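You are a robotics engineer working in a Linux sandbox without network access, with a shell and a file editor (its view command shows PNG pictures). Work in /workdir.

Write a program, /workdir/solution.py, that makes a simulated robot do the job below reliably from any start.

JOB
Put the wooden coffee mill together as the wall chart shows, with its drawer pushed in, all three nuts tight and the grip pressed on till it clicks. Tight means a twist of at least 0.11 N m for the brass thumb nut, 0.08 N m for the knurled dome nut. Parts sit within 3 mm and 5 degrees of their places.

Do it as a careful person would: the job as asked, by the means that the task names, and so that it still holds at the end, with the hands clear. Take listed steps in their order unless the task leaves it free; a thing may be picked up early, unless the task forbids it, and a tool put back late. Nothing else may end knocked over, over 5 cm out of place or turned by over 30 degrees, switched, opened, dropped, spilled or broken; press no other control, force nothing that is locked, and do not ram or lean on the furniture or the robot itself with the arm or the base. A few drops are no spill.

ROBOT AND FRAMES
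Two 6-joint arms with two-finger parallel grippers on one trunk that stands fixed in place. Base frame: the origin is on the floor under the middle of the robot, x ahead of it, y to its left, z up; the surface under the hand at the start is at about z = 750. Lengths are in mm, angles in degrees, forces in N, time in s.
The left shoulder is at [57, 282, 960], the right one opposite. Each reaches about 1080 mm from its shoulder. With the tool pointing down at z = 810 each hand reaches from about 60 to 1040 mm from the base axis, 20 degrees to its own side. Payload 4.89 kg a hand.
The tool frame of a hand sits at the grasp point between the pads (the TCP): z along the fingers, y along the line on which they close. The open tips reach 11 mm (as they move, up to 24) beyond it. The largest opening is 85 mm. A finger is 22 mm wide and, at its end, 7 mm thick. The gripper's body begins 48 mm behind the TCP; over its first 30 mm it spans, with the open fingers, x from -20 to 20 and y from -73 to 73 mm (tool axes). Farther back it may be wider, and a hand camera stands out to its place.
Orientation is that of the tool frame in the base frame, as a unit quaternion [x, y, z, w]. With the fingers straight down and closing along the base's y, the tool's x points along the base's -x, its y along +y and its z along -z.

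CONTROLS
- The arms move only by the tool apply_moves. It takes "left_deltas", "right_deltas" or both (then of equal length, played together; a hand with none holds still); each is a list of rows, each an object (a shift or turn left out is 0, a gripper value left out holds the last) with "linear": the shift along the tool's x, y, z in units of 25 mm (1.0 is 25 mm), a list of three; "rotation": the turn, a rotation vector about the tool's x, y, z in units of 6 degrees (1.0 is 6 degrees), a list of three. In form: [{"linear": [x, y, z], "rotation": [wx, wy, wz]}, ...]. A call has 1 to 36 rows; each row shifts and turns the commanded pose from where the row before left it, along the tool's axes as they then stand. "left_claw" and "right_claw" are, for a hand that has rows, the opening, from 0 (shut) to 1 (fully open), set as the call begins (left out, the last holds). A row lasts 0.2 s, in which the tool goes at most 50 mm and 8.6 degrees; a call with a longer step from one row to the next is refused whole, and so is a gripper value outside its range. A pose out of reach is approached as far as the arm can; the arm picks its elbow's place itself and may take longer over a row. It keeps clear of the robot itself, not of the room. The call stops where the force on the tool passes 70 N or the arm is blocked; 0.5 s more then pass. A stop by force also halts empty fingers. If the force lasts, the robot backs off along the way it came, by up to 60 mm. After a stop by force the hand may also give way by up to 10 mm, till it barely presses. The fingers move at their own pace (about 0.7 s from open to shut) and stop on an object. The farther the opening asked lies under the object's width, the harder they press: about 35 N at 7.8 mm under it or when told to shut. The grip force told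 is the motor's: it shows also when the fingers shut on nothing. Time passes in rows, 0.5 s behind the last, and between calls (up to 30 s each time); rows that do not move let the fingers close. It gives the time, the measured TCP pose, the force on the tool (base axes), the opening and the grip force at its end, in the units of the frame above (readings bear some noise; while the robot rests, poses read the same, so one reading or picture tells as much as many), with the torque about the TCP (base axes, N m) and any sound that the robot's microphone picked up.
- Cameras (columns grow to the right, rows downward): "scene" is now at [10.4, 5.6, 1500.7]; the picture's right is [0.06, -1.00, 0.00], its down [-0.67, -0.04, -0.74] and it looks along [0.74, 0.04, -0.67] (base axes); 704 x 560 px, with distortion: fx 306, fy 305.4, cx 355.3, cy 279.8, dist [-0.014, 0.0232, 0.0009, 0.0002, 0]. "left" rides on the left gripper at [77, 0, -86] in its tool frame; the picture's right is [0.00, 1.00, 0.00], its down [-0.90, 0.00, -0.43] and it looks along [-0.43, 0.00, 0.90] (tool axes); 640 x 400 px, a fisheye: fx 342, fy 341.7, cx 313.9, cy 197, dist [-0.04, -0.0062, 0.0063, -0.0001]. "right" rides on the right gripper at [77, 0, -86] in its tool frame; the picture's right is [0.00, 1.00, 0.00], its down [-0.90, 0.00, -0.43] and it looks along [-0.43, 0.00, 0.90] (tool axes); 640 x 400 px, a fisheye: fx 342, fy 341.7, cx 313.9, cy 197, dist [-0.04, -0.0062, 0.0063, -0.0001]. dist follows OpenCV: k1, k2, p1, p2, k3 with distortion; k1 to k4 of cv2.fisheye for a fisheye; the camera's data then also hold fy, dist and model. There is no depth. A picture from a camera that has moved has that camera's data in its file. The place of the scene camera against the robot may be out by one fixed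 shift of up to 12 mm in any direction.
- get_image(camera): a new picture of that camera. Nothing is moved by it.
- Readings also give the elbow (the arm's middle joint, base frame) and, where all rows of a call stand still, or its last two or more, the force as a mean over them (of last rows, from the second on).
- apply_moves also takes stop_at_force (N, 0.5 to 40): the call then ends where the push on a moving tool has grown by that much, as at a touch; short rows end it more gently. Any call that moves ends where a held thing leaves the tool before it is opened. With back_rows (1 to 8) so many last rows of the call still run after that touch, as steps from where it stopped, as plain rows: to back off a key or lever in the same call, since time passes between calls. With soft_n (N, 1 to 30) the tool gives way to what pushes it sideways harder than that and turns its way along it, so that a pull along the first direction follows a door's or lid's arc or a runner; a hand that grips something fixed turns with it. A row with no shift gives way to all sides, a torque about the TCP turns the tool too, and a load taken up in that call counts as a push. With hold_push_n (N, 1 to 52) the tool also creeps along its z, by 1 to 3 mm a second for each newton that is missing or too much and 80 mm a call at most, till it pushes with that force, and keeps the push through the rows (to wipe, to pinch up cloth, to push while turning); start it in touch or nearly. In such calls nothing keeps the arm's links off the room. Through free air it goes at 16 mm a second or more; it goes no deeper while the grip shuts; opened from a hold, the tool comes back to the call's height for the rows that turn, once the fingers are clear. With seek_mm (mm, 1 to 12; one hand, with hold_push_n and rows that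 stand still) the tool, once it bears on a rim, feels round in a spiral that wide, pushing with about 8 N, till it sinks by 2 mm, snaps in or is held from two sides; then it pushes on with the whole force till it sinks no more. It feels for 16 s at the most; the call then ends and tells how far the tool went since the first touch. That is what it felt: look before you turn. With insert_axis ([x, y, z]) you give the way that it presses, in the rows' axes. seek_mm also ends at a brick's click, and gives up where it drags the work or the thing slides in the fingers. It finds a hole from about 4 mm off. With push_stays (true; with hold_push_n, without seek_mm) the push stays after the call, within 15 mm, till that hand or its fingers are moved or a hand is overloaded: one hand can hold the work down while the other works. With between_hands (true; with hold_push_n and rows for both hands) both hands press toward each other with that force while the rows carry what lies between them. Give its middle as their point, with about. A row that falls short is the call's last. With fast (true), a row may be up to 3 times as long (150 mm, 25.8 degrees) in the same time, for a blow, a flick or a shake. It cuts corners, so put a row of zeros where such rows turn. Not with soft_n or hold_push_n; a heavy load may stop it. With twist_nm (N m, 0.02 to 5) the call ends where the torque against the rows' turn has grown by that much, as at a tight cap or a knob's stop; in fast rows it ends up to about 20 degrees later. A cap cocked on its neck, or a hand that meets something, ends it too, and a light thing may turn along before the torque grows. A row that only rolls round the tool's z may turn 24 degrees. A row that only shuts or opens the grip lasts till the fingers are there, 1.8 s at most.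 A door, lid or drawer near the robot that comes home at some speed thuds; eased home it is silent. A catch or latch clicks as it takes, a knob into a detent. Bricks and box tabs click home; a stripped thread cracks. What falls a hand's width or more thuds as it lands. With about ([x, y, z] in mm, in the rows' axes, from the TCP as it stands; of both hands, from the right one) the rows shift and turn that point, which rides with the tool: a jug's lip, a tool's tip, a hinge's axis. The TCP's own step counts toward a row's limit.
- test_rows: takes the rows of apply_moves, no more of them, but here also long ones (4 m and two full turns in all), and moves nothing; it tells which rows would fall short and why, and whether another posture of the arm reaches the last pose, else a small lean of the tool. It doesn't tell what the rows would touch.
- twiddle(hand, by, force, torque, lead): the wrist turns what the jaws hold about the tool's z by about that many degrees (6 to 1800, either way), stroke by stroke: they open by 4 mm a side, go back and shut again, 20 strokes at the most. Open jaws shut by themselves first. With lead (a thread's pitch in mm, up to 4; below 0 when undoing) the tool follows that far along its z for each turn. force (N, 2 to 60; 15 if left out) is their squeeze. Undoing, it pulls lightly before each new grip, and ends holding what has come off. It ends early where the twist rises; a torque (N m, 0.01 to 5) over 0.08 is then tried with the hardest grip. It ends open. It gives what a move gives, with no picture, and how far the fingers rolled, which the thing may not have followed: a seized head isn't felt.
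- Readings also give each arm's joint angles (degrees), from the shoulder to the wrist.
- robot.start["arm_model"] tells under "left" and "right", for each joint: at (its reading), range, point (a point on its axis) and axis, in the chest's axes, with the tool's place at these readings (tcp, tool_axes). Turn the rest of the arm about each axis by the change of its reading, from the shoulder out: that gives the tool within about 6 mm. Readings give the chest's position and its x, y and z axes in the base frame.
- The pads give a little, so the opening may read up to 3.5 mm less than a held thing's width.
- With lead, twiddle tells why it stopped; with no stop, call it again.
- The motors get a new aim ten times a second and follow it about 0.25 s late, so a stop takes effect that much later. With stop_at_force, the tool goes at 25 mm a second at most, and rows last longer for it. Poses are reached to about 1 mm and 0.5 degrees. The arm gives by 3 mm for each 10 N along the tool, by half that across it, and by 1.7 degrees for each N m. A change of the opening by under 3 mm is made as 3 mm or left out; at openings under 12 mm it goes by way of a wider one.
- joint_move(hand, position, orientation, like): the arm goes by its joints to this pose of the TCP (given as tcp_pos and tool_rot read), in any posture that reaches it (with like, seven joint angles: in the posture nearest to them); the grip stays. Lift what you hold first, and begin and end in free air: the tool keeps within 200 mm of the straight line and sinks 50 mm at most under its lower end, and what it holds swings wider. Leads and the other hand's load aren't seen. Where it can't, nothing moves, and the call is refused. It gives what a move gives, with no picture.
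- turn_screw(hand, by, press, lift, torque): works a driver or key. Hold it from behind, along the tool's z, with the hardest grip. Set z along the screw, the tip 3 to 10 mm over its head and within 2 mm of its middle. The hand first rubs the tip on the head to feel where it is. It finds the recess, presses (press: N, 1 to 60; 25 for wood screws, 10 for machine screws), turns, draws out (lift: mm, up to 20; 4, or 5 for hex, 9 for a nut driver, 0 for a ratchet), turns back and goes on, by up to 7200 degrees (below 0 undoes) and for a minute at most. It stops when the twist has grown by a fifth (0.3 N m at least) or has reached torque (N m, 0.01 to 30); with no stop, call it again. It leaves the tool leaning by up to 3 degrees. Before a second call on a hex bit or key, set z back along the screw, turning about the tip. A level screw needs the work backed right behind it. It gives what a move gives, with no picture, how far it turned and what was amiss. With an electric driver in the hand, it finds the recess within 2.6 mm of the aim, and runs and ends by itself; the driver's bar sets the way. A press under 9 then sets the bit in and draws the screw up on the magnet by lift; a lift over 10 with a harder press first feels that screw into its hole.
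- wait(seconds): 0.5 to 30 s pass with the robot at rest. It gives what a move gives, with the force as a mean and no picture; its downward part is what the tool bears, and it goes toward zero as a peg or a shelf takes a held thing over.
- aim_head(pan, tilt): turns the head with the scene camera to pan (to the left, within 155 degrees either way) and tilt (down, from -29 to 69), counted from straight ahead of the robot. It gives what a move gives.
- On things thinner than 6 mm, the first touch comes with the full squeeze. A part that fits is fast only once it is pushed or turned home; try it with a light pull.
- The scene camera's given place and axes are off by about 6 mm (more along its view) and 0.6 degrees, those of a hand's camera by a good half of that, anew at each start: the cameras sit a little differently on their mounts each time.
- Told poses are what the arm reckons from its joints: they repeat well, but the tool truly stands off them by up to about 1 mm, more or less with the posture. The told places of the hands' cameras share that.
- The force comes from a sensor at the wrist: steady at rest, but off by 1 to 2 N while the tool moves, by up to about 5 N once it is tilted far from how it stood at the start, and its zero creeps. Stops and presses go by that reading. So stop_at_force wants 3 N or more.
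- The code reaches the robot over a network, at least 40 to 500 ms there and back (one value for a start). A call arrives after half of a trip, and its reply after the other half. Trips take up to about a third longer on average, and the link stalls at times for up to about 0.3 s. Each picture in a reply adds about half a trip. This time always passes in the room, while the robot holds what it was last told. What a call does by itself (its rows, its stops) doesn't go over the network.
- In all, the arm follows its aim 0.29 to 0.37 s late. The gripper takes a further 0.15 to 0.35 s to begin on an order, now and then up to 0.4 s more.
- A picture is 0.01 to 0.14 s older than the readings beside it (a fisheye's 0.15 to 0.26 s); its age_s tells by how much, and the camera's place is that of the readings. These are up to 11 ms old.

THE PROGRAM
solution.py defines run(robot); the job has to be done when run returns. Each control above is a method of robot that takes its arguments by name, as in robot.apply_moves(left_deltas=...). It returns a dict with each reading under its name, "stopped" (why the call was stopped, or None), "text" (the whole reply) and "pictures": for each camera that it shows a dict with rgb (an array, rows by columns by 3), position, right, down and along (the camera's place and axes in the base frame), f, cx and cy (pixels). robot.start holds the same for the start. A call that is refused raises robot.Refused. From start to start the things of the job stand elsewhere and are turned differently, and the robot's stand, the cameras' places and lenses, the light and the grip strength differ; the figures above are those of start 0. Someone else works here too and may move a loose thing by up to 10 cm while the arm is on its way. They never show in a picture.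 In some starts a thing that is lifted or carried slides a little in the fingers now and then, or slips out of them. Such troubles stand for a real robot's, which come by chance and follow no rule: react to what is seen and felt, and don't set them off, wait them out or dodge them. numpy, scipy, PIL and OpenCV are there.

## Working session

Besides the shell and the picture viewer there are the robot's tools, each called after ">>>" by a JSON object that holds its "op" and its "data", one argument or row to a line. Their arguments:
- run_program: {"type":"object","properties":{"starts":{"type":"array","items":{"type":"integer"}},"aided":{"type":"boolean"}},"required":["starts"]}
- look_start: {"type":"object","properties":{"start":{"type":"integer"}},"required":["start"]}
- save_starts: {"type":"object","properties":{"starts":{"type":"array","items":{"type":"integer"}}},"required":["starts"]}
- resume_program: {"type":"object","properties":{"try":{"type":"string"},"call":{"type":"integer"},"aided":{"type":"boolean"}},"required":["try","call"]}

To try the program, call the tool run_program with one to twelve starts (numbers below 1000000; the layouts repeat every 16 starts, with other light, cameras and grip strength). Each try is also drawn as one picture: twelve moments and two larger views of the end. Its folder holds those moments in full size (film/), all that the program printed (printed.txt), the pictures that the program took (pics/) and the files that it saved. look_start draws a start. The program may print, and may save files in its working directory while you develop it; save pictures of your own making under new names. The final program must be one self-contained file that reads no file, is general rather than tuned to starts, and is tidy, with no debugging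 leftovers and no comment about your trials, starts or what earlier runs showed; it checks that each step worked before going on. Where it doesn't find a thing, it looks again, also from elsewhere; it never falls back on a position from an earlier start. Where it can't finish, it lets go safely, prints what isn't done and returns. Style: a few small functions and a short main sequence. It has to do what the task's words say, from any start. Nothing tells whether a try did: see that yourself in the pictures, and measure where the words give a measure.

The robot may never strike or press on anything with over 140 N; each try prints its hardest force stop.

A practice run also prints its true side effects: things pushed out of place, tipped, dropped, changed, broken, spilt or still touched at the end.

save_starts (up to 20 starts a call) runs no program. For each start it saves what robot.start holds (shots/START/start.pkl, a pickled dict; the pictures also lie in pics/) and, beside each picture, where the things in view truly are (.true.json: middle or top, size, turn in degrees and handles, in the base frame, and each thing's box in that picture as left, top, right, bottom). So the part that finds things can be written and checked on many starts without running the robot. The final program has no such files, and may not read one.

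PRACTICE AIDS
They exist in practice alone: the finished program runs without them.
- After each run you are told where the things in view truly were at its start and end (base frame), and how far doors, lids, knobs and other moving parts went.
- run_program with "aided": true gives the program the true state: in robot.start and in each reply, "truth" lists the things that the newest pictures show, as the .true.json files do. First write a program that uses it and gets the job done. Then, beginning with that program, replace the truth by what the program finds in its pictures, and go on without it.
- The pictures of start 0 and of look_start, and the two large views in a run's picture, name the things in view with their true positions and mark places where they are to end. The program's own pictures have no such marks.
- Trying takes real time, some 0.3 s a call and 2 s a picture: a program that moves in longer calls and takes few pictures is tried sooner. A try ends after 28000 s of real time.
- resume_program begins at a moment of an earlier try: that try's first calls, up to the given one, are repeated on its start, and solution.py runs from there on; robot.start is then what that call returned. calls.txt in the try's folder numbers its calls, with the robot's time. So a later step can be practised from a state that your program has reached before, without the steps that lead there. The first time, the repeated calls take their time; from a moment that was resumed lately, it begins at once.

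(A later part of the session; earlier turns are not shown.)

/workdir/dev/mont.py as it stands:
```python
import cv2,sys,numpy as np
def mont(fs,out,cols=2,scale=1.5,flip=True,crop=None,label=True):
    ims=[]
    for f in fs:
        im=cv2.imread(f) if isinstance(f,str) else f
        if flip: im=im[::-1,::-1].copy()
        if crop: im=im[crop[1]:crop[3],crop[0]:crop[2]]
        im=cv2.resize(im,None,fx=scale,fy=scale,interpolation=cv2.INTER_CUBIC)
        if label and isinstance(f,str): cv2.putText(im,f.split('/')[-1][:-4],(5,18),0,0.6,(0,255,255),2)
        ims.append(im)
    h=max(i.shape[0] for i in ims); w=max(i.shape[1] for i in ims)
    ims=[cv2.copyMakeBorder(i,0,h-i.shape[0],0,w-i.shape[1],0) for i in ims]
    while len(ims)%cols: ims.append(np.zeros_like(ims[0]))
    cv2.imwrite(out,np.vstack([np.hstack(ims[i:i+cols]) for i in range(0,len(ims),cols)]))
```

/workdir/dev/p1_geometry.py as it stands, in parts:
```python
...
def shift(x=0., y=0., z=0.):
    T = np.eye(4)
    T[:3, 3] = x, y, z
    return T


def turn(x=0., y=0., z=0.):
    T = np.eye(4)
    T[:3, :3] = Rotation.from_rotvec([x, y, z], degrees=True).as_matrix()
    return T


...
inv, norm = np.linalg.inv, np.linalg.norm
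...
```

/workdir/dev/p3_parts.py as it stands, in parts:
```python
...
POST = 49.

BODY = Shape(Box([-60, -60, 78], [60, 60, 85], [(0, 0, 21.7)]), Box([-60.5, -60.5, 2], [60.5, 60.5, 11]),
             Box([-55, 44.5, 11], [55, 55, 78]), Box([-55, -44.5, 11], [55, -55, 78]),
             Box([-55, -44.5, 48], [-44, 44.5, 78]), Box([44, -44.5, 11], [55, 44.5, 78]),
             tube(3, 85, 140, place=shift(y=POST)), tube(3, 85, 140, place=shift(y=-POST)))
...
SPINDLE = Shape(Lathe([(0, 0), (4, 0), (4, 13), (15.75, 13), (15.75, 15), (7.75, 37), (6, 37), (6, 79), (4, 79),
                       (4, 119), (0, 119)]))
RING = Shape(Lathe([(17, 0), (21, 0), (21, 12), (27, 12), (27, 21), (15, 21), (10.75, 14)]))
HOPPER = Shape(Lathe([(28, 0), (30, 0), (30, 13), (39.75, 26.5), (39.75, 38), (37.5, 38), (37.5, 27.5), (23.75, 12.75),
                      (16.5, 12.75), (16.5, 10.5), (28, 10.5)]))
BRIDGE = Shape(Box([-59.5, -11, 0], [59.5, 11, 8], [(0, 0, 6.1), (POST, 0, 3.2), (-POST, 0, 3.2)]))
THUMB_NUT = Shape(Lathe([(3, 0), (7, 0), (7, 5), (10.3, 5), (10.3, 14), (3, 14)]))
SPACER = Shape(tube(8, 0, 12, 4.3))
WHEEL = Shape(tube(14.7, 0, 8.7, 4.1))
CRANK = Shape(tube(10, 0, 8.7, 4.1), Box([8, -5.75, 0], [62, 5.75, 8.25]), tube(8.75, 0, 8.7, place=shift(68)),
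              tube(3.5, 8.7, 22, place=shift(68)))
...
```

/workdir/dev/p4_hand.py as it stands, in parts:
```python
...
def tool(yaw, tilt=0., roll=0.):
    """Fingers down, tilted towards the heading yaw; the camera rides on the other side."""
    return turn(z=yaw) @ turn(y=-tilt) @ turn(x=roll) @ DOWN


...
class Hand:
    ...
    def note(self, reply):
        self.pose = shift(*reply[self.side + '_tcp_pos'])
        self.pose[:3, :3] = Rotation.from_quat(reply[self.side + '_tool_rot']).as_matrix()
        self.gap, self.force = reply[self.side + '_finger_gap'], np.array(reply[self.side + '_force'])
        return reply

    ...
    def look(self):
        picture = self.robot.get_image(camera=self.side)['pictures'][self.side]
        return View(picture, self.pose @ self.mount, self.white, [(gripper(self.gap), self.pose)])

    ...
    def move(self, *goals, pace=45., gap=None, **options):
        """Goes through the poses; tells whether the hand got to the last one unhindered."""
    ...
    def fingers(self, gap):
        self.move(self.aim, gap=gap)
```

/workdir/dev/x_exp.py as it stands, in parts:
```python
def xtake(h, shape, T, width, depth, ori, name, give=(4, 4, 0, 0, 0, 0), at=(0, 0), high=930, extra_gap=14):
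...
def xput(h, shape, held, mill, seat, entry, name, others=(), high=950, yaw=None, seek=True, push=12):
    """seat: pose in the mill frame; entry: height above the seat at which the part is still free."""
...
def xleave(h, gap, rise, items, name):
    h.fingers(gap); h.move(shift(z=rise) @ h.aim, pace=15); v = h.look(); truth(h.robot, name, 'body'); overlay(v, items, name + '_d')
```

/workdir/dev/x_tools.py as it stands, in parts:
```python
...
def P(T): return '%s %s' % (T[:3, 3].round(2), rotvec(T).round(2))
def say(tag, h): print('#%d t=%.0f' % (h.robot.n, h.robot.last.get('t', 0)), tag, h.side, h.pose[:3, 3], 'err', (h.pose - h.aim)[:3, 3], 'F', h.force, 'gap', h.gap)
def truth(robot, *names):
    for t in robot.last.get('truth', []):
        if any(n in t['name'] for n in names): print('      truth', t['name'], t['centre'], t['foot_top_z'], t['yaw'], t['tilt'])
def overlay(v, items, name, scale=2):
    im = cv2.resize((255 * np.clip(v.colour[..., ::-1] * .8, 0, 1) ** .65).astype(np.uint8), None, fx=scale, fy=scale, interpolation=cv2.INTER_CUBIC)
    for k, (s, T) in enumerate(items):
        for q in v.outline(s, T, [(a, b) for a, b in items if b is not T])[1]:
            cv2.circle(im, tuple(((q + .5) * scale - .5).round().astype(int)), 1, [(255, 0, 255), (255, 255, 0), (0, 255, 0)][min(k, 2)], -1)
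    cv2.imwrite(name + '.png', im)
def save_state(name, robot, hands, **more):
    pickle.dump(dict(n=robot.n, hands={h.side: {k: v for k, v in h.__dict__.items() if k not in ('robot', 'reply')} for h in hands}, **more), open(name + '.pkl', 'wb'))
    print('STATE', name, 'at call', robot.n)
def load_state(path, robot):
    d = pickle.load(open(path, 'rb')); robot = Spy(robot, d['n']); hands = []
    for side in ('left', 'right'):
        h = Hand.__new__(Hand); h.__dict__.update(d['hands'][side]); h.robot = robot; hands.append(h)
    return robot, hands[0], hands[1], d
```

>>> {"op": "resume_program", "data": {
  "try": "008_start11",
  "call": 33,
  "aided": true
}}

```text
start 11: the program ran to its end; ended at 181 s after 49 calls; force stops 0; side effects: none; picture: runs/009_start11/film.png
truly, at the start (base frame, mm): coffee mill body middle [690.0, 20.0, 820.0], turned -90.0 degrees; grounds drawer middle [716.0, 227.0, 773.0], turned -92.0 degrees; black bridge middle [689.0, 134.0, 765.0], turned -2.0 degrees; mill spindle middle [727.0, -215.0, 813.0], turned -90.0 degrees; grinding ring middle [799.0, -211.0, 764.0], turned -90.0 degrees; copper hopper middle [787.0, -113.0, 773.0], turned -90.0 degrees; white spacer middle [630.0, -221.0, 760.0], turned -60.0 degrees; setting wheel middle [655.0, -91.0, 758.0], turned 100.0 degrees; mill crank middle [714.0, -123.0, 765.0], turned -90.0 degrees; brass thumb nut middle [623.0, 258.0, 761.0], turned -92.0 degrees; brass thumb nut middle [621.0, 206.0, 761.0], turned -92.0 degrees; knurled dome nut middle [652.0, -155.0, 764.0], turned -135.0 degrees; wooden crank grip middle [547.0, -85.0, 763.0], turned -107.0 degrees; mug middle [670.0, 345.0, 797.0], turned 110.0 degrees; left mill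 tray middle [691.0, 194.0, 756.0], turned -92.0 degrees; opened yoghurt bottle middle [815.0, 250.0, 799.0], turned 80.0 degrees
truly, at the end (base frame, mm): coffee mill body middle [591.0, 37.0, 820.0], turned -86.0 degrees; grounds drawer middle [569.0, 35.0, 781.0], turned -86.0 degrees; black bridge middle [689.0, 134.0, 765.0], turned -2.0 degrees; mill spindle middle [591.0, 38.0, 863.0], turned -85.0 degrees; grinding ring middle [591.0, 37.0, 834.0], turned 1.0 degrees; copper hopper middle [592.0, 38.0, 855.0], turned 1.0 degrees; white spacer middle [631.0, -220.0, 760.0], turned -59.0 degrees; setting wheel middle [655.0, -90.0, 758.0], turned 101.0 degrees; mill crank middle [714.0, -120.0, 765.0], turned -89.0 degrees; brass thumb nut middle [623.0, 258.0, 761.0], turned -92.0 degrees; brass thumb nut middle [621.0, 207.0, 761.0], turned -92.0 degrees; knurled dome nut middle [652.0, -154.0, 764.0], turned -135.0 degrees; wooden crank grip middle [547.0, -85.0, 763.0], turned -107.0 degrees; mug middle [670.0, 345.0, 797.0], turned 110.0 degrees; left mill tray middle [691.0, 194.0, 756.0], turned -92.0 degrees; tall glass middle [690.0, 450.0, 825.0], turned -90.0 degrees
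axis': [0.43652902635159624, -0.0006687522634642162, 0.8996899254314995]} | the right tool went since the first touch: [-1.5, 1.7, 0.2] / stopped in row 1 (right hand): it sank and bears again, or is held from two sides; the commanded pose is now the measured one
#62 t=130 seek right [592.   32.7 859. ] err [0. 0. 0.] F [-0.4 -0.5 -2.4] gap 54.1
   rel [-0.8   1.82 77.67] [-0.41 -0.16 87.29]
   #63 apply_moves {'stop_at_force': 5} | stopped in row 2 (right hand): touch
#63 t=131 touch right [592.3  32.4 858.9] err [ 0.3 -0.3 -0.1] F [ 0.3 -0.6 -0.3] gap 54.1
   rel [-0.52  1.5  77.57] [-0.41 -0.16 87.29]
   #64 apply_moves {'hold_push_n': 12, 'seek_mm': 3, 'insert_axis': [0.43652902635159624, -0.0006687522634642162, 0.8996899254314995]} | the right tool went since the first touch: [-1.6, -4.3, 0.1] / stopped in row 1 (right hand): it sank and bears again, or is held from two sides; the commanded pose is now the measured one
#64 t=143 seek right [590.5  28.5 858.9] err [0. 0. 0.] F [-0.6  0.3 -2.2] gap 54.1
   rel [-2.63 -2.16 77.61] [ 0.05 -0.11 86.95]
      truth coffee mill body [591.0, 37.0, 820.0] [750.0, 891.0] -86.0 0
      truth grinding ring [591.0, 37.0, 834.0] [824.0, 845.0] 1.0 0
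STATE s5 at call 67
hopper [ 786.46 -109.82  754.  ] [0. 0. 0.] 0.71
      truth copper hopper [787.0, -110.0, 773.0] [754.0, 792.0] -89.0 0
#71 t=157 down right [ 781.3 -109.6  787.8] err [0.33 0.22 0.01] F [0.3 0.2 0.4] gap 85.1
#72 t=160 shut right [ 781.2 -109.6  787.9] err [0.23 0.22 0.11] F [ 0.  -0.2  0.8] gap 80.0
   in hand [-0.08  0.36 -0.12] [ 0.22  0.05 -0.  ] 0.62 at [ 786.08 -109.66  797.88]
      truth copper hopper [787.0, -110.0, 817.0] [798.0, 836.0] -89.0 0
   stretch 0.701
   in hand [-0.09  0.14 -0.04] [ 0.01  0.42 -0.  ] 0.61 at [592.78  40.3  936.56]
      truth copper hopper [593.0, 40.0, 955.0] [936.0, 975.0] 0.0 0
   mill [590.66  38.36 750.  ] [0.   0.   3.64] 0.73
      truth coffee mill body [591.0, 37.0, 820.0] [750.0, 891.0] -86.0 0
#78 t=170 over right [590.9  32.7 958.9] err [ 0.04 -0.29 -0.12] F [-0.4 -0.3 -1.6] gap 80.0
   rel [  0.09  -0.22 174.89] [ 0.02 -0.18 86.92]
   #79 apply_moves {'stop_at_force': 5} | stopped in row 24 (right hand): touch
#79 t=176 touch right [591.6  32.3 870.1] err [0. 0. 0.] F [-0.1 -0.2 -0.3] gap 80.0
   rel [ 0.76 -0.66 86.09] [ 0.02 -0.18 86.92]
      truth coffee mill body [591.0, 37.0, 820.0] [750.0, 891.0] -86.0 0
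      truth copper hopper [592.0, 38.0, 855.0] [836.0, 874.0] 1.0 0
STATE s6 at call 82
```

```bash
cd /workdir/dev; cut -c1-300 ../runs/009_start11/printed.txt | head -42; python3 -c "
from mont import mont
mont(['../runs/009_start11/%s.png'%i for i in ('spindle_a','spindle_c','ring_a','ring_c','ring_d','hopper_c')],'../pics/a.png',3,.5)
"
```

```text
spindle [ 726.39 -214.67  754.  ] [0.26 0.43 0.  ] 0.73
      truth mill spindle [727.0, -215.0, 813.0] [754.0, 873.0] -90.0 0
#38 t=76 down right [ 727.  -214.9  836.2] err [ 0.17  0.04 -0.1 ] F [ 0.4 -0.1  0.1] gap 26.0
#39 t=78 shut right [ 726.8 -214.9  836.3] err [-0.03  0.04  0.  ] F [-0.4 -0.1  0.1] gap 11.5
   in hand [ 0.39  0.06 -0.19] [-0.02 -0.18  0.  ] 0.64 at [ 726.64 -214.4   798.61]
      truth mill spindle [727.0, -215.0, 859.0] [799.0, 918.0] -90.0 0
   stretch 0.768
   in hand [-0.2  -0.52 -0.21] [-0.47  0.11 -0.  ] 0.66 at [591.44  40.45 850.6 ]
      truth mill spindle [592.0, 40.0, 910.0] [851.0, 970.0] -87.0 0
   mill [593.08  41.23 750.  ] [0.   0.   2.93] 0.67
      truth coffee mill body [593.0, 40.0, 820.0] [750.0, 891.0] -87.0 0
#45 t=87 over right [592.6  40.7 922.4] err [-0.18 -0.42 -0.3 ] F [-0.1 -0.4 -0.6] gap 11.5
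   rel [-0.24 -0.05 89.7 ] [0.25 0.02 0.24]
   #46 apply_moves {'stop_at_force': 5} | stopped in row 11 (right hand): touch
#46 t=91 touch right [593.1  41.  886. ] err [ 0.32 -0.12  0.57] F [-0.2 -0.2  0.9] gap 11.5
   rel [ 0.15  0.11 53.3 ] [0.17 0.11 0.23]
      truth coffee mill body [593.0, 40.0, 820.0] [750.0, 891.0] -87.0 0
      truth mill spindle [594.0, 40.0, 863.0] [804.0, 923.0] -87.0 0
STATE s4 at call 49
ring [ 799.26 -210.67  754.  ] [0. 0. 0.] 0.58
      truth grinding ring [799.0, -211.0, 764.0] [754.0, 775.0] -90.0 0
#53 t=104 down right [ 790.9 -209.8  783.3] err [0. 0. 0.] F [0.4 0.  0.4] gap 68.1
#54 t=106 shut right [ 790.8 -210.3  784.9] err [0. 0. 0.] F [0.4 0.8 4. ] gap 54.1
   in hand [ 0.59  0.41 -0.27] [-0.02  1.13 -0.  ] 0.66 at [ 799.01 -210.36  796.89]
      truth grinding ring [799.0, -211.0, 808.0] [797.0, 818.0] -89.0 0
   stretch 0.694
   in hand [ 0.49 -0.06 -0.27] [-0.05 -0.32 -0.  ] 0.64 at [593.52  41.81 935.77]
      truth grinding ring [594.0, 40.0, 947.0] [936.0, 958.0] 0.0 1
   mill [593.04  40.82 750.  ] [0.   0.   2.94] 0.72
      truth coffee mill body [593.0, 40.0, 820.0] [750.0, 891.0] -87.0 0
#60 t=117 over right [593.5  30.8 956. ] err [ 0.46 -0.05 -0.31] F [-0.5 -0.4 -2.1] gap 54.1
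   rel [  0.69   0.15 174.77] [ 0.07 -0.58 86.71]
   #61 apply_moves {'stop_at_force': 5} | stopped in row 26 (right hand): touch
#61 t=123 touch right [593.5  31.2 865.1] err [0. 0. 0.] F [-0.7 -0.2 -2.3] gap 54.1
   rel [ 0.7   0.46 83.84] [-0.05 -0.45 86.71]
   #62 apply_moves {'hold_push_n': 12, 'seek_mm': 3, 'insert_axis': [0.43652902635159624, -0.0006687522634642162, 0.8996899254314995]} | the right tool went since the first touch: [-1.5, 1.7, 0.2] / stopped in row 1 (right hand): it sank and bears again, or is held from two sides; the commanded pose
#62 t=130 seek right [592.   32.7 859. ] err [0. 0. 0.] F [-0.4 -0.5 -2.4] gap 54.1
   rel [-0.8   1.82 77.67] [-0.41 -0.16 87.29]
   #63 apply_moves {'stop_at_force': 5} | stopped in row 2 (right hand): touch
#63 t=131 touch right [592.3  32.4 858.9] err [ 0.3 -0.3 -0.1] F [ 0.3 -0.6 -0.3] gap 54.1
   rel [-0.52  1.5  77.57] [-0.41 -0.16 87.29]
   #64 apply_moves {'hold_push_n': 12, 'seek_mm': 3, 'insert_axis': [0.43652902635159624, -0.0006687522634642162, 0.8996899254314995]} | the right tool went since the first touch: [-1.6, -4.3, 0.1] / stopped in row 1 (right hand): it sank and bears again, or is held from two sides; the commanded pos
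```

View /workdir/pics/a.png

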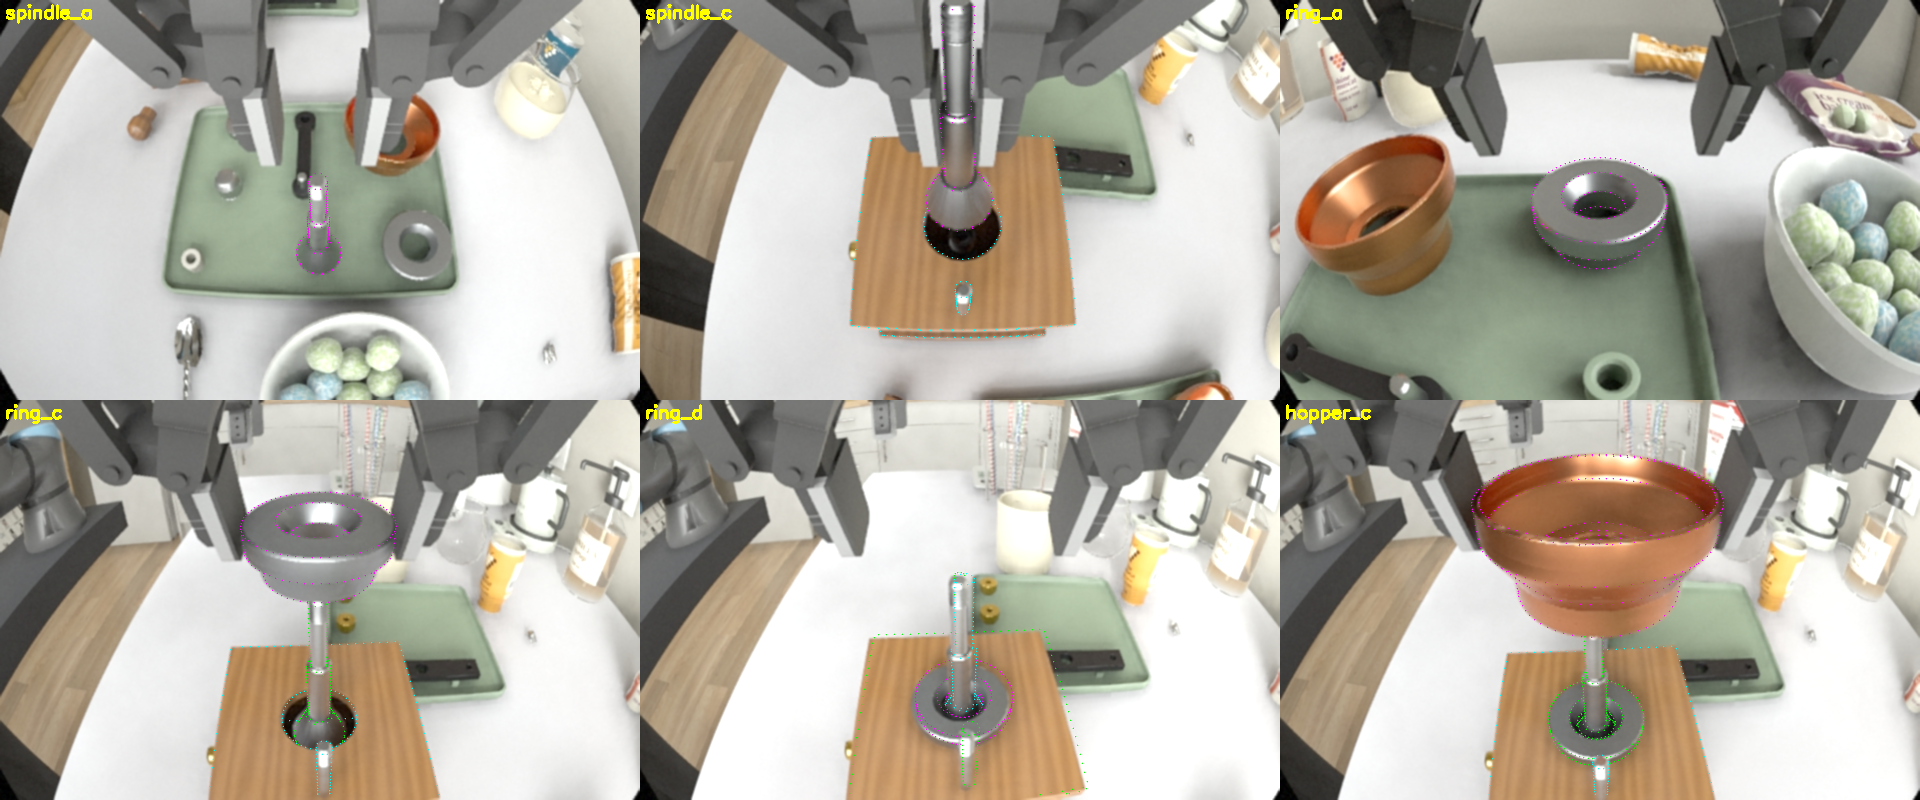

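```bash
cd /workdir/dev; sed -i 's/BODY = Shape(Box(\[-60, -60, 78\], \[60, 60, 85\]/BODY = Shape(Box([-60, -60, 78], [60, 60, 85.5]/' p3_parts.py
cat > e7.py <<'EOF'

def run(robot):
    robot, L, R, d = load_state('/workdir/runs/009_start11/s6.pkl', robot); mill = d['mill']
    R.move(shift(z=30) @ R.aim, shift(560, -260, 1000) @ tool(0))
    done = [(HOPPER, shift(z=86)), (RING, shift(z=74)), (SPINDLE, shift(z=54))]
    held = xtake(L, BRIDGE, shift(689, 134, 761) @ turn(z=-2), 22, -3, tool(-2), 'bridge', give=(4, 4, 1, 0, 0, 3), high=960)
    seat = shift(z=124) @ turn(z=-90)
    mill, held = xput(L, BRIDGE, held, mill, seat, 50, 'bridge', done, high=975)
    done = [(BRIDGE, seat)] + done
    xleave(L, 36, 55, [(s, mill @ T) for s, T in done] + [(BODY, mill)], 'bridge')
    save_state('s7', robot, (L, R), mill=mill)
    held = xtake(L, THUMB_NUT, shift(623, 258, 754), 20.6, 5, tool(90), 'thumb', high=960)
    mill, held = xput(L, THUMB_NUT, held, mill, shift(0, POST, 132), 10, 'thumb', done, high=975, yaw=-90, seek=False)
    save_state('s8', robot, (L, R), mill=mill, held=held)
    v = L.look(); truth(robot, 'thumb')
    for k in range(4):
        r = L.note(robot.twiddle(hand='left', by=1800, lead=1., torque=.15)); L.aim = L.pose; say('twiddled', L)
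        print('   rel', P(inv(mill) @ L.pose @ held))
        v = L.look(); truth(robot, 'thumb', 'body'); overlay(v, [(BODY, mill)], 'tw%d' % k)
        if 'twist' in r['text']: break
    save_state('s9', robot, (L, R), mill=mill, held=held)
EOF
cat p1_geometry.py p2_vision.py p3_parts.py p4_hand.py x_tools.py x_exp.py e7.py > ../solution.py; tail -2 ../runs/009_start11/calls.txt | cut -c1-200
```

```text
81 180.0 s apply_moves
82 180.4 s get_image
```

>>> {"op": "resume_program", "data": {
  "try": "009_start11",
  "call": 82,
  "aided": true
}}

```text
start 11: the program ran to its end; ended at 424 s after 37 calls; force stops 0; side effects: none; picture: runs/010_start11/film.png
truly, at the start (base frame, mm): coffee mill body middle [690.0, 20.0, 820.0], turned -90.0 degrees; grounds drawer middle [716.0, 227.0, 773.0], turned -92.0 degrees; black bridge middle [689.0, 134.0, 765.0], turned -2.0 degrees; mill spindle middle [727.0, -215.0, 813.0], turned -90.0 degrees; grinding ring middle [799.0, -211.0, 764.0], turned -90.0 degrees; copper hopper middle [787.0, -113.0, 773.0], turned -90.0 degrees; white spacer middle [630.0, -221.0, 760.0], turned -60.0 degrees; setting wheel middle [655.0, -91.0, 758.0], turned 100.0 degrees; mill crank middle [714.0, -123.0, 765.0], turned -90.0 degrees; brass thumb nut middle [623.0, 258.0, 761.0], turned -92.0 degrees; brass thumb nut middle [621.0, 206.0, 761.0], turned -92.0 degrees; knurled dome nut middle [652.0, -155.0, 764.0], turned -135.0 degrees; wooden crank grip middle [547.0, -85.0, 763.0], turned -107.0 degrees; mug middle [670.0, 345.0, 797.0], turned 110.0 degrees; left mill tray middle [691.0, 194.0, 756.0], turned -92.0 degrees; opened yoghurt bottle middle [815.0, 250.0, 799.0], turned 80.0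 degrees
truly, at the end (base frame, mm): coffee mill body middle [591.0, 38.0, 820.0], turned -86.0 degrees; grounds drawer middle [569.0, 35.0, 781.0], turned -86.0 degrees; black bridge middle [591.0, 38.0, 879.0], turned -86.0 degrees; mill spindle middle [591.0, 38.0, 863.0], turned -85.0 degrees; grinding ring middle [591.0, 37.0, 834.0], turned 1.0 degrees; copper hopper middle [591.0, 38.0, 856.0], turned 2.0 degrees; white spacer middle [631.0, -220.0, 760.0], turned -59.0 degrees; setting wheel middle [655.0, -90.0, 758.0], turned 101.0 degrees; mill crank middle [714.0, -120.0, 765.0], turned -89.0 degrees; brass thumb nut middle [588.0, 87.0, 889.0], turned -30.0 degrees; brass thumb nut middle [626.0, 206.0, 761.0], turned -94.0 degrees; knurled dome nut middle [652.0, -154.0, 764.0], turned -135.0 degrees; wooden crank grip middle [547.0, -85.0, 763.0], turned -107.0 degrees; left mill tray middle [695.0, 191.0, 756.0], turned -94.0 degrees; blue ice cream ball middle [713.0, -320.0, 779.0], turned -10.0 degrees; green ice cream ball middle [731.0, -288.0, 779.0], turned -50.0 degrees
rass thumb nut [623.0, 258.0, 805.0] [798.0, 812.0] -94.0 1
      truth brass thumb nut [626.0, 206.0, 761.0] [754.0, 768.0] -94.0 0
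   stretch 0.679
   in hand [0.22 0.18 0.51] [0.17 0.01 0.  ] 0.74 at [587.94  87.27 905.09]
      truth brass thumb nut [588.0, 88.0, 913.0] [905.0, 920.0] 86.0 1
      truth brass thumb nut [626.0, 206.0, 761.0] [754.0, 768.0] -94.0 0
   mill [590.58  36.77 750.  ] [0.  0.  3.2] 0.59
      truth coffee mill body [591.0, 37.0, 820.0] [750.0, 891.0] -86.0 0
#111 t=243 over left [587.9  84.9 926.6] err [0. 0. 0.] F [-0.3 -0.6  0.2] gap 20.7
   rel [ -0.09  47.59 144.59] [  0.01   0.91 176.31]
   #112 apply_moves {'stop_at_force': 5} | stopped in row 4 (left hand): touch
#112 t=244 touch left [587.9  86.4 919.8] err [0. 0. 0.] F [-0.2 -0.3  0.8] gap 20.7
   rel [ -0.05  49.13 137.79] [  0.13   0.78 176.32]
STATE s8 at call 112
      truth brass thumb nut [588.0, 86.0, 895.0] [888.0, 902.0] 85.0 0
      truth brass thumb nut [626.0, 206.0, 761.0] [754.0, 768.0] -94.0 0
   #114 twiddle {'hand': 'left', 'by': 1800, 'lead': 1.0, 'torque': 0.15} | fingers rolled: 980.0 / strokes: 6
#114 t=309 twiddled left [587.9  86.7 918.1] err [0. 0. 0.] F [ 0.2 -0.2 -0.4] gap 31.5
   rel [ -0.54  49.48 136.1 ] [-0.21  1.3  96.62]
      truth coffee mill body [591.0, 38.0, 820.0] [750.0, 891.0] -86.0 0
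      truth brass thumb nut [588.0, 87.0, 892.0] [885.0, 899.0] -175.0 0
      truth brass thumb nut [626.0, 206.0, 761.0] [754.0, 768.0] -94.0 0
   #116 twiddle {'hand': 'left', 'by': 1800, 'lead': 1.0, 'torque': 0.15} | fingers rolled: 900.0 / strokes: 6
#116 t=373 twiddled left [588.   86.8 916.3] err [0. 0. 0.] F [ 0.3 -0.2 -0.3] gap 31.3
   rel [ -0.19  49.71 134.29] [-0.41  0.76 96.39]
      truth coffee mill body [591.0, 38.0, 820.0] [750.0, 891.0] -86.0 0
      truth brass thumb nut [588.0, 87.0, 890.0] [883.0, 897.0] -3.0 0
      truth brass thumb nut [626.0, 206.0, 761.0] [754.0, 768.0] -94.0 0
   #118 twiddle {'hand': 'left', 'by': 1800, 'lead': 1.0, 'torque': 0.15} | fingers rolled: 324.0 / strokes: 5 / stopped: the twist at the wrist rose to the torque asked for
#118 t=424 twiddled left [587.6  87.3 916. ] err [0. 0. 0.] F [-0.4 -0.3 -0.5] gap 30.4
   rel [ -0.47  49.67 134.  ] [  0.32   1.82 168.12]
      truth coffee mill body [591.0, 38.0, 820.0] [750.0, 891.0] -86.0 0
      truth brass thumb nut [588.0, 87.0, 889.0] [882.0, 896.0] -30.0 0
      truth brass thumb nut [626.0, 206.0, 761.0] [754.0, 768.0] -94.0 0
STATE s9 at call 119
```

```bash
cd /workdir/dev; cut -c1-300 ../runs/010_start11/printed.txt | head -32; python3 -c "
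from mont import mont
mont(['../runs/010_start11/%s.png'%i for i in ('bridge_a','bridge_c','bridge_d','thumb_a','thumb_c','tw2')],'../pics/a.png',3,.5)
"
```

```text
bridge [689.56 134.27 759.69] [ 0.    0.   -1.51] 0.56
      truth black bridge [689.0, 134.0, 765.0] [761.0, 769.0] -2.0 0
#87 t=192 down left [689.5 134.2 781.4] err [-0.06 -0.07  0.66] F [ 0.2 -0.2 -0.4] gap 35.6
#88 t=193 shut left [689.4 134.2 781.6] err [0. 0. 0.] F [ 0.1 -0.2 -0.4] gap 22.1
   in hand [ 0.82  0.1  -1.44] [-0.03 -0.89 -0.29] 0.62 at [690.44 134.44 803.05]
      truth black bridge [689.0, 134.0, 810.0] [806.0, 814.0] -2.0 0
   stretch 0.724
   in hand [-0.05 -0.11  0.39] [ 0.03  0.16 -0.07] 0.72 at [590.56  38.65 935.83]
      truth black bridge [591.0, 40.0, 942.0] [937.0, 947.0] -86.0 1
   mill [591.18  37.55 750.  ] [0.   0.   3.39] 0.7
      truth coffee mill body [591.0, 37.0, 820.0] [750.0, 891.0] -86.0 0
#94 t=204 over left [591.2  37.9 948.3] err [0. 0. 0.] F [ 0.  -0.4 -1.8] gap 22.1
   rel [  0.12  -0.37 175.33] [ -0.15  -0.22 -89.99]
   #95 apply_moves {'stop_at_force': 5} | stopped in row 12 (left hand): touch
#95 t=207 touch left [591.7  37.4 911.4] err [0. 0. 0.] F [-0.3 -0.6 -0.4] gap 22.1
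   rel [  0.6   -0.83 138.43] [ -0.02  -0.1  -89.91]
   #96 apply_moves {'hold_push_n': 12, 'seek_mm': 3, 'insert_axis': [-0.006830430672074602, -0.0021338521122113395, 0.9999743956182064]} | the left tool went since the first touch: [-0.2, -0.5, -16.5] / stopped in row 1 (left hand): it sank and bears again, or is held from two sides; the commanded p
#96 t=211 seek left [591.5  37.2 894.5] err [0. 0. 0.] F [-0.2 -0.7  1. ] gap 22.1
   rel [  0.38  -1.09 121.53] [ -0.15  -0.22 -89.91]
#97 t=213 touch left [591.4  37.4 894.6] err [0. 0. 0.] F [-0.5 -3.   0. ] gap 22.1
   rel [  0.3   -0.88 121.63] [ -0.15  -0.22 -89.91]
      truth coffee mill body [591.0, 37.0, 820.0] [750.0, 891.0] -86.0 0
      truth black bridge [592.0, 38.0, 878.0] [874.0, 882.0] -87.0 0
STATE s7 at call 100
thumb [622.96 258.36 754.  ] [0. 0. 0.] 0.78
      truth brass thumb nut [623.0, 258.0, 761.0] [754.0, 768.0] -92.0 0
      truth brass thumb nut [621.0, 207.0, 761.0] [754.0, 768.0] -92.0 0
   #104 apply_moves {'stop_at_force': 6} | stopped in row 4 (left hand): touch
#104 t=228 down left [623.3 257.9 784.7] err [0. 0. 0.] F [-0.2 -0.3  0.8] gap 33.6
#105 t=230 shut left [623.4 258.  785.8] err [0. 0. 0.] F [-0.6 -0.4  2.4] gap 20.7
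   in hand [ 0.27 -0.19 -0.72] [-0.07 -0.    0.  ] 0.75 at [623.13 258.37 797.08]
      truth brass thumb nut [623.0, 258.0, 805.0] [798.0, 812.0] -94.0 1
```

View /workdir/pics/a.png

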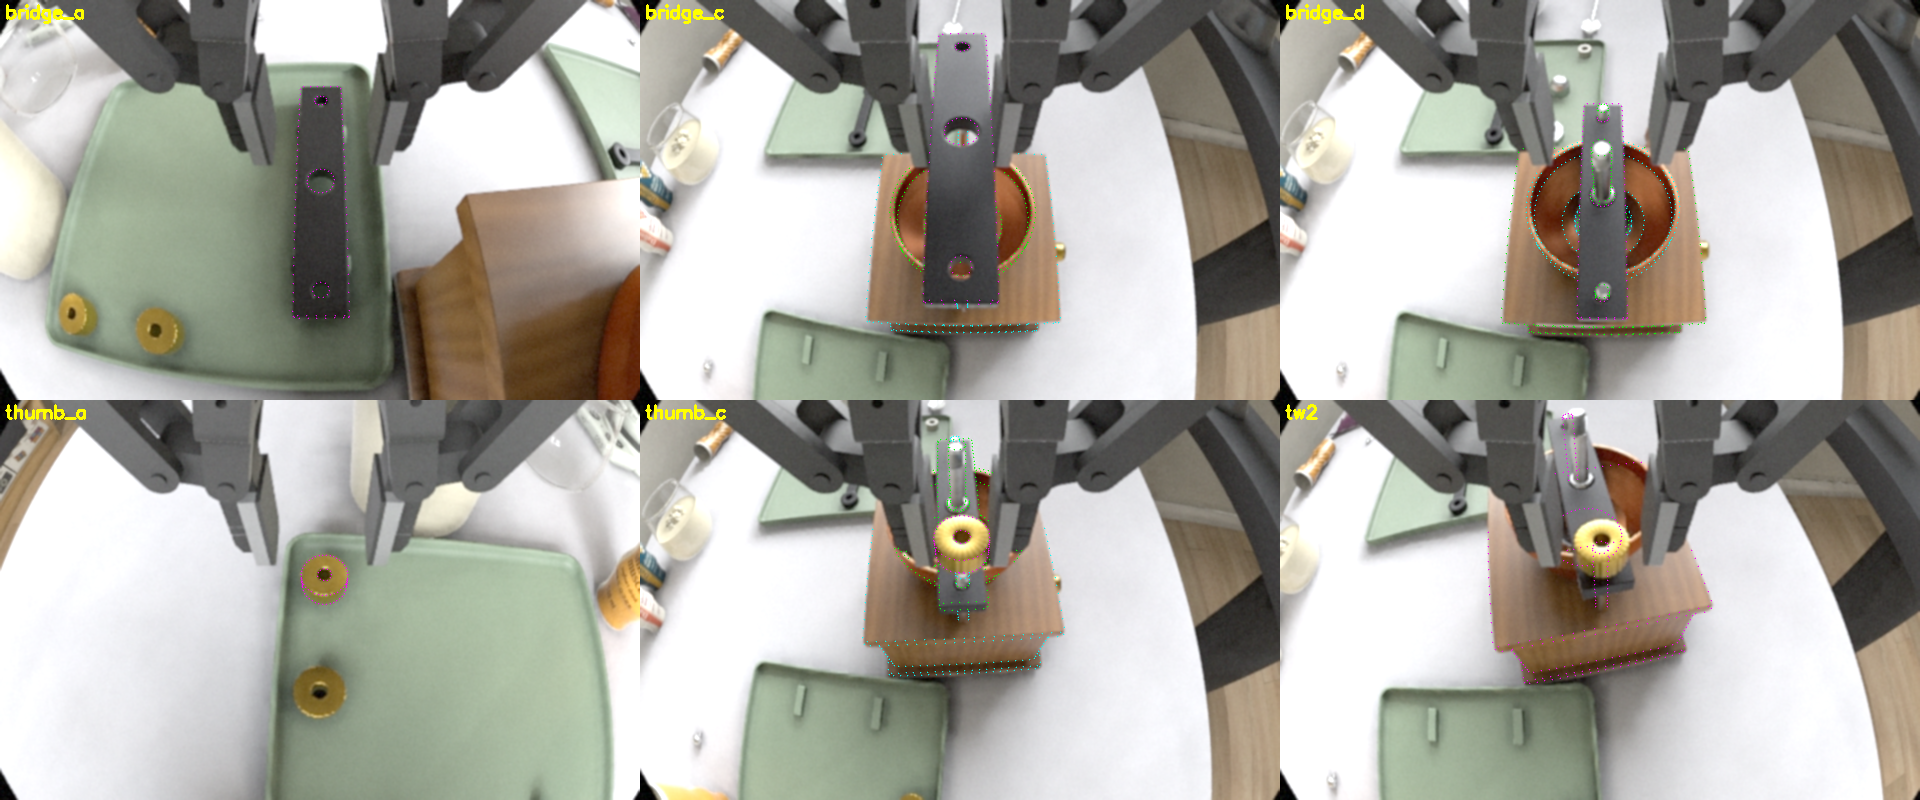

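```bash
cd /workdir/dev; cat > e8.py <<'EOF'

def xtwiddle(robot, h, name, torque, lead, mill, held, **k):
    for n in range(6):
        r = h.note(robot.twiddle(hand=h.side, by=1800, lead=lead, torque=torque, **k)); h.aim = h.pose; say('twiddled', h)
        print('   rel', P(inv(mill) @ h.pose @ held))
        v = h.look(); truth(robot, name, 'body', 'mill crank'); overlay(v, [(BODY, mill)], 'tw_%s%d' % (name, n))
        if 'twist' in r['text']: print(r['text'][-900:]); break

def run(robot):
    robot, L, R, d = load_state('/workdir/runs/010_start11/s9.pkl', robot); mill = d['mill']
    done = [(BRIDGE, shift(z=124) @ turn(z=-90)), (HOPPER, shift(z=86)), (RING, shift(z=74)), (SPINDLE, shift(z=54))]
    L.move(shift(z=50) @ L.aim)
    held = xtake(L, THUMB_NUT, shift(626, 206, 754), 20.6, 9, tool(90), 'thumb', high=975)
    mill, held = xput(L, THUMB_NUT, held, mill, shift(0, -POST, 132), 10, 'thumb', done, high=975, yaw=0, seek=False)
    L.fingers(29); L.move(shift(z=-3) @ L.aim); held = shift(z=-3) @ held
    xtwiddle(robot, L, 'thumb', .15, 1.2, mill, held, force=30)
    L.move(shift(z=60) @ L.aim, shift(520, 280, 1000) @ tool(0))
    save_state('s10', robot, (L, R), mill=mill)
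    held = xtake(R, SPACER, shift(631, -220, 754), 16, 4, tool(90), 'spacer', high=960)
    mill, held = xput(R, SPACER, held, mill, shift(z=133), 40, 'spacer', done, high=975, yaw=90)
    done = [(SPACER, shift(z=133))] + done
    xleave(R, 30, 55, [(s, mill @ T) for s, T in done] + [(BODY, mill)], 'spacer')
    save_state('s11', robot, (L, R), mill=mill)
    held = xtake(R, WHEEL, shift(655, -90, 754), 29.4, 2, tool(90), 'wheel', high=975)
    mill, held = xput(R, WHEEL, held, mill, shift(z=145), 28, 'wheel', done, high=975, yaw=90)
    done = [(WHEEL, shift(z=145))] + done
    xleave(R, 42, 45, [(s, mill @ T) for s, T in done] + [(BODY, mill)], 'wheel')
    save_state('s12', robot, (L, R), mill=mill)
    held = xtake(R, CRANK, shift(714, -86.5, 754) @ turn(z=-89), 11.5, 2, tool(91), 'mill crank', give=(4, 4, 0, 0, 0, 3), at=(24, 0), high=975)
    seat = shift(z=154) @ turn(z=-90)
    mill, held = xput(R, CRANK, held, mill, seat, 19, 'mill crank', done, high=975)
    done = [(CRANK, seat)] + done
    xleave(R, 28, 45, [(s, mill @ T) for s, T in done] + [(BODY, mill)], 'mill crank')
    save_state('s13', robot, (L, R), mill=mill)
EOF
cat p1_geometry.py p2_vision.py p3_parts.py p4_hand.py x_tools.py x_exp.py e8.py > ../solution.py; tail -2 ../runs/010_start11/calls.txt | cut -c1-200
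```

```text
118 423.8 s twiddle
119 424.1 s get_image
```

>>> {"op": "resume_program", "data": {
  "try": "010_start11",
  "call": 119,
  "aided": true
}}

```text
start 11: the program ran to its end; ended at 680 s after 65 calls; force stops 0; side effects: none; picture: runs/011_start11/film.png
truly, at the start (base frame, mm): coffee mill body middle [690.0, 20.0, 820.0], turned -90.0 degrees; grounds drawer middle [716.0, 227.0, 773.0], turned -92.0 degrees; black bridge middle [689.0, 134.0, 765.0], turned -2.0 degrees; mill spindle middle [727.0, -215.0, 813.0], turned -90.0 degrees; grinding ring middle [799.0, -211.0, 764.0], turned -90.0 degrees; copper hopper middle [787.0, -113.0, 773.0], turned -90.0 degrees; white spacer middle [630.0, -221.0, 760.0], turned -60.0 degrees; setting wheel middle [655.0, -91.0, 758.0], turned 100.0 degrees; mill crank middle [714.0, -123.0, 765.0], turned -90.0 degrees; brass thumb nut middle [623.0, 258.0, 761.0], turned -92.0 degrees; brass thumb nut middle [621.0, 206.0, 761.0], turned -92.0 degrees; knurled dome nut middle [652.0, -155.0, 764.0], turned -135.0 degrees; wooden crank grip middle [547.0, -85.0, 763.0], turned -107.0 degrees; mug middle [670.0, 345.0, 797.0], turned 110.0 degrees; left mill tray middle [691.0, 194.0, 756.0], turned -92.0 degrees; opened yoghurt bottle middle [815.0, 250.0, 799.0], turned 80.0 degrees
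truly, at the end (base frame, mm): coffee mill body middle [591.0, 38.0, 820.0], turned -87.0 degrees; grounds drawer middle [569.0, 35.0, 781.0], turned -86.0 degrees; black bridge middle [591.0, 38.0, 878.0], turned -87.0 degrees; mill spindle middle [591.0, 37.0, 864.0], turned -85.0 degrees; grinding ring middle [591.0, 37.0, 834.0], turned 1.0 degrees; copper hopper middle [591.0, 38.0, 855.0], turned 1.0 degrees; white spacer middle [591.0, 37.0, 890.0], turned -61.0 degrees; setting wheel middle [591.0, 37.0, 900.0], turned 102.0 degrees; mill crank middle [593.0, 3.0, 913.0], turned -87.0 degrees; brass thumb nut middle [588.0, 87.0, 889.0], turned -27.0 degrees; brass thumb nut middle [594.0, -11.0, 890.0], turned 44.0 degrees; knurled dome nut middle [652.0, -154.0, 764.0], turned -135.0 degrees; wooden crank grip middle [547.0, -85.0, 763.0], turned -107.0 degrees; mug middle [670.0, 345.0, 797.0], turned 110.0 degrees; left mill tray middle [695.0, 191.0, 756.0], turned -94.0 degrees; tall glass middle [690.0, 450.0, 825.0], turned -90.0 degrees
 0. 0.] 0.74
      truth setting wheel [655.0, -90.0, 758.0] [754.0, 763.0] 101.0 0
#158 t=638 down right [655.  -88.7 779.9] err [0. 0. 0.] F [-0.4  0.3  0.1] gap 43.2
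#159 t=639 shut right [654.9 -88.8 779.8] err [-0.1 -0.1 -0.1] F [-0.2  0.5 -0.1] gap 29.2
   in hand [ 0.58  0.14 -0.2 ] [-1.12  0.03 -0.  ] 0.68 at [654.81 -88.84 798.7 ]
      truth setting wheel [655.0, -90.0, 803.0] [799.0, 808.0] 101.0 0
   stretch 0.772
   in hand [-0.03 -0.   -0.17] [-0.45 -0.02 -0.  ] 0.66 at [589.22  37.6  935.84]
      truth setting wheel [589.0, 37.0, 941.0] [936.0, 945.0] 101.0 1
   mill [590.51  39.1  750.  ] [0.   0.   3.69] 0.76
      truth coffee mill body [591.0, 38.0, 820.0] [750.0, 891.0] -87.0 0
#165 t=648 over right [590.2  38.5 950.5] err [0. 0. 0.] F [-0.8 -0.4 -0.6] gap 29.2
   rel [ -0.37   0.25 174.34] [ 0.12 -0.07 -3.77]
   #166 apply_moves {'stop_at_force': 5} | stopped in row 9 (right hand): touch
#166 t=651 touch right [590.3  38.4 921.7] err [-0.27  0.05 -0.05] F [-0.3  0.2  1.1] gap 29.2
   rel [ -0.29   0.07 145.54] [-0.04 -0.06 -3.85]
      truth coffee mill body [591.0, 38.0, 820.0] [750.0, 891.0] -87.0 0
      truth setting wheel [591.0, 38.0, 900.0] [896.0, 905.0] 102.0 0
STATE s12 at call 169
mill crank [712.66 -86.12 754.  ] [  0.    0.  -89.1] 0.78
      truth mill crank [714.0, -120.0, 765.0] [754.0, 777.0] -89.0 0
#173 t=663 down right [ 713.4 -109.9  780.3] err [0.36 0.21 0.  ] F [0.3 0.2 0.4] gap 25.3
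#174 t=664 shut right [ 713.3 -109.9  780.5] err [0.26 0.21 0.2 ] F [0.3 0.3 0.5] gap 12.0
   in hand [-0.01  0.01 -0.83] [-0.   -0.35  0.44] 0.78 at [712.58 -86.01 798.07]
      truth mill crank [714.0, -120.0, 810.0] [799.0, 822.0] -89.0 0
   stretch 0.761
   in hand [-0.   -0.1  -0.11] [-0.09  0.13  0.04] 0.74 at [589.97  38.63 936.2 ]
      truth mill crank [593.0, 4.0, 948.0] [936.0, 960.0] -86.0 1
   mill [590.    38.29 750.  ] [0.   0.   3.51] 0.75
      truth coffee mill body [591.0, 38.0, 820.0] [750.0, 891.0] -87.0 0
#180 t=674 over right [591.9  14.7 951.5] err [0. 0. 0.] F [ 0.  -0.1 -0.7] gap 12.0
   rel [  0.22   0.52 174.41] [  0.42   0.51 -89.77]
   #181 apply_moves {'stop_at_force': 5} | stopped in row 6 (right hand): touch
#181 t=676 touch right [591.7  14.1 931. ] err [0. 0. 0.] F [0.1 0.2 0.9] gap 12.0
   rel [  0.1    0.05 154.  ] [  0.8    0.49 -89.77]
      truth coffee mill body [591.0, 38.0, 820.0] [750.0, 891.0] -87.0 0
      truth mill crank [593.0, 3.0, 913.0] [896.0, 931.0] -87.0 8
STATE s13 at call 184
```

```bash
cd /workdir/dev; cut -c1-250 ../runs/011_start11/printed.txt | grep -v 'truth coffee' | head -70
```

```text
thumb [625.39 205.73 754.  ] [0. 0. 0.] 0.68
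      truth brass thumb nut [588.0, 87.0, 889.0] [882.0, 896.0] -30.0 0
      truth brass thumb nut [626.0, 206.0, 761.0] [754.0, 768.0] -94.0 0
#124 t=437 down left [625.5 205.2 787.2] err [ 0.11 -0.53  0.09] F [0.1 0.  0.2] gap 34.5
#125 t=438 shut left [625.4 205.2 787.3] err [ 0.01 -0.53  0.19] F [-0.4 -0.2  0.5] gap 20.7
   in hand [-0.07 -0.03 -0.55] [ 0.02  0.01 -0.  ] 0.78 at [625.12 205.91 797.45]
      truth brass thumb nut [588.0, 87.0, 889.0] [882.0, 896.0] -30.0 0
      truth brass thumb nut [625.0, 206.0, 806.0] [799.0, 813.0] -94.0 0
   stretch 0.752
   in hand [ 0.2   0.11 -0.26] [-0.4   0.01 -0.  ] 0.71 at [594.68 -11.92 904.58]
      truth brass thumb nut [588.0, 87.0, 889.0] [882.0, 896.0] -30.0 0
      truth brass thumb nut [594.0, -12.0, 913.0] [906.0, 920.0] 176.0 0
   mill [591.18  37.71 750.  ] [0.   0.   3.31] 0.69
#131 t=449 over left [592.7 -11.7 928.5] err [0. 0. 0.] F [ 0.4 -0.4 -0.6] gap 20.7
   rel [ -0.53 -49.68 144.39] [ -0.15  -0.09 -93.29]
   #132 apply_moves {'stop_at_force': 5} | stopped in row 4 (left hand): touch
#132 t=451 touch left [592.9 -11.2 921.3] err [-0.03  0.19  0.49] F [-0.1 -0.4  0.5] gap 20.7
   rel [ -0.31 -49.27 137.19] [ -0.25  -0.18 -93.29]
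   #135 twiddle {'hand': 'left', 'by': 1800, 'lead': 1.2, 'torque': 0.15, 'force': 30} | fingers rolled: 1080.0 / strokes: 7
#135 t=522 twiddled left [593.  -11.4 915. ] err [0. 0. 0.] F [ 0.  -0.6 -0.3] gap 31.5
   rel [ -1.52 -49.21 133.88] [-0.8  -0.13 86.83]
      truth mill crank [714.0, -120.0, 765.0] [754.0, 777.0] -89.0 0
      truth brass thumb nut [588.0, 87.0, 889.0] [882.0, 896.0] -30.0 0
      truth brass thumb nut [594.0, -11.0, 892.0] [885.0, 899.0] 172.0 0
   #137 twiddle {'hand': 'left', 'by': 1800, 'lead': 1.2, 'torque': 0.15, 'force': 30} | fingers rolled: 844.0 / strokes: 7 / stopped: the twist at the wrist rose to the torque asked for
#137 t=599 twiddled left [593.5 -11.2 913.5] err [0. 0. 0.] F [ 0.5 -0.8 -0.4] gap 31.5
   rel [ -0.24 -49.63 132.39] [   0.41    0.34 -162.12]
      truth mill crank [714.0, -120.0, 765.0] [754.0, 777.0] -89.0 0
      truth brass thumb nut [588.0, 87.0, 889.0] [882.0, 896.0] -27.0 0
      truth brass thumb nut [594.0, -11.0, 890.0] [883.0, 897.0] 44.0 0
t: 599.2
left_tcp_pos: [593.5, -11.2, 913.5]
left_tool_rot: [0.563, 0.827, 0.0, 0.002]
left_force: [0.5, -0.8, -0.4]
left_mean force: [0.38, -0.83, -0.43]
left_ft_torque: [0.12, 0.1, 0.06]
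left_finger_gap: 31.5
left_gripper_force: 0.0
left_joint angles: [27.7, 30.9, 0.0, 84.8, 116.0, 90.0, -40.8]
left_elbow: [249.9, 312.2, 1324.9]
right_tcp_pos: [559.7, -259.7, 998.5]
right_tool_rot: [-0.002, 1.0, 0.003, 0.0]
right_force: [-0.3, 0.4, -0.3]
right_mean force: [-0.52, 0.36, -0.33]
right_ft_torque: [-0.07, -0.07, -0.02]
right_finger_gap: 85.1
right_gripper_force: 0.0
right_joint angles: [2.9, 5.6, 0.0, 105.7, 111.3, 89.7, 2.7]
right_elbow: [101.1, -411.1, 1383.0]
chest position: [0.1, -0.2, 959.9]
chest axes: [[1.0, 0.0, 0.0], [0.0, 1.0, 0.0], [0.0, 0.0, 1.0]]
head pan, tilt: [-2.6, 46.8]
fingers rolled: 844.0
strokes: 7
stopped: the twist at the wrist rose to the torque asked for
STATE s10 at call 139
spacer [ 630.63 -219.37  754.  ] [0. 0. 0.] 0.86
      truth white spacer [631.0, -220.0, 760.0] [754.0, 766.0] -59.0 0
#143 t=612 down right [ 630.4 -218.9  782.4] err [-0.23  0.47  0.15] F [-0.4  0.2  0.4] gap 30.4
#144 t=614 shut right [ 630.4 -219.   782.4] err [-0.23  0.37  0.15] F [-0.3  0.3  0.2] gap 15.2
   in hand [-0.2   0.28 -0.29] [ 0.14  0.02 -0.  ] 0.7 at [ 630.17 -219.04  798.31]
      truth white spacer [630.0, -220.0, 805.0] [799.0, 811.0] -60.0 0
   stretch 0.781
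   in hand [-0.1  -0.07 -0.05] [-0.24 -0.01  0.  ] 0.68 at [589.91  37.06 936.47]
      truth white spacer [590.0, 37.0, 942.0] [936.0, 949.0] -60.0 0
   mill [589.91  38.75 750.  ] [0.   0.   3.56] 0.78
#150 t=623 over right [590.5  39.3 953.8] err [0.52 0.45 0.07] F [-0.5  0.6  0.3] gap 15.2
   rel [  0.47   0.44 175.07] [ 0.06  0.16 -3.56]
   #151 apply_moves {'stop_at_force': 5} | stopped in row 12 (right hand): touch
#151 t=627 touch right [590.4  39.5 912.1] err [0. 0. 0.] F [-0.1  0.5  0.6] gap 15.2
```

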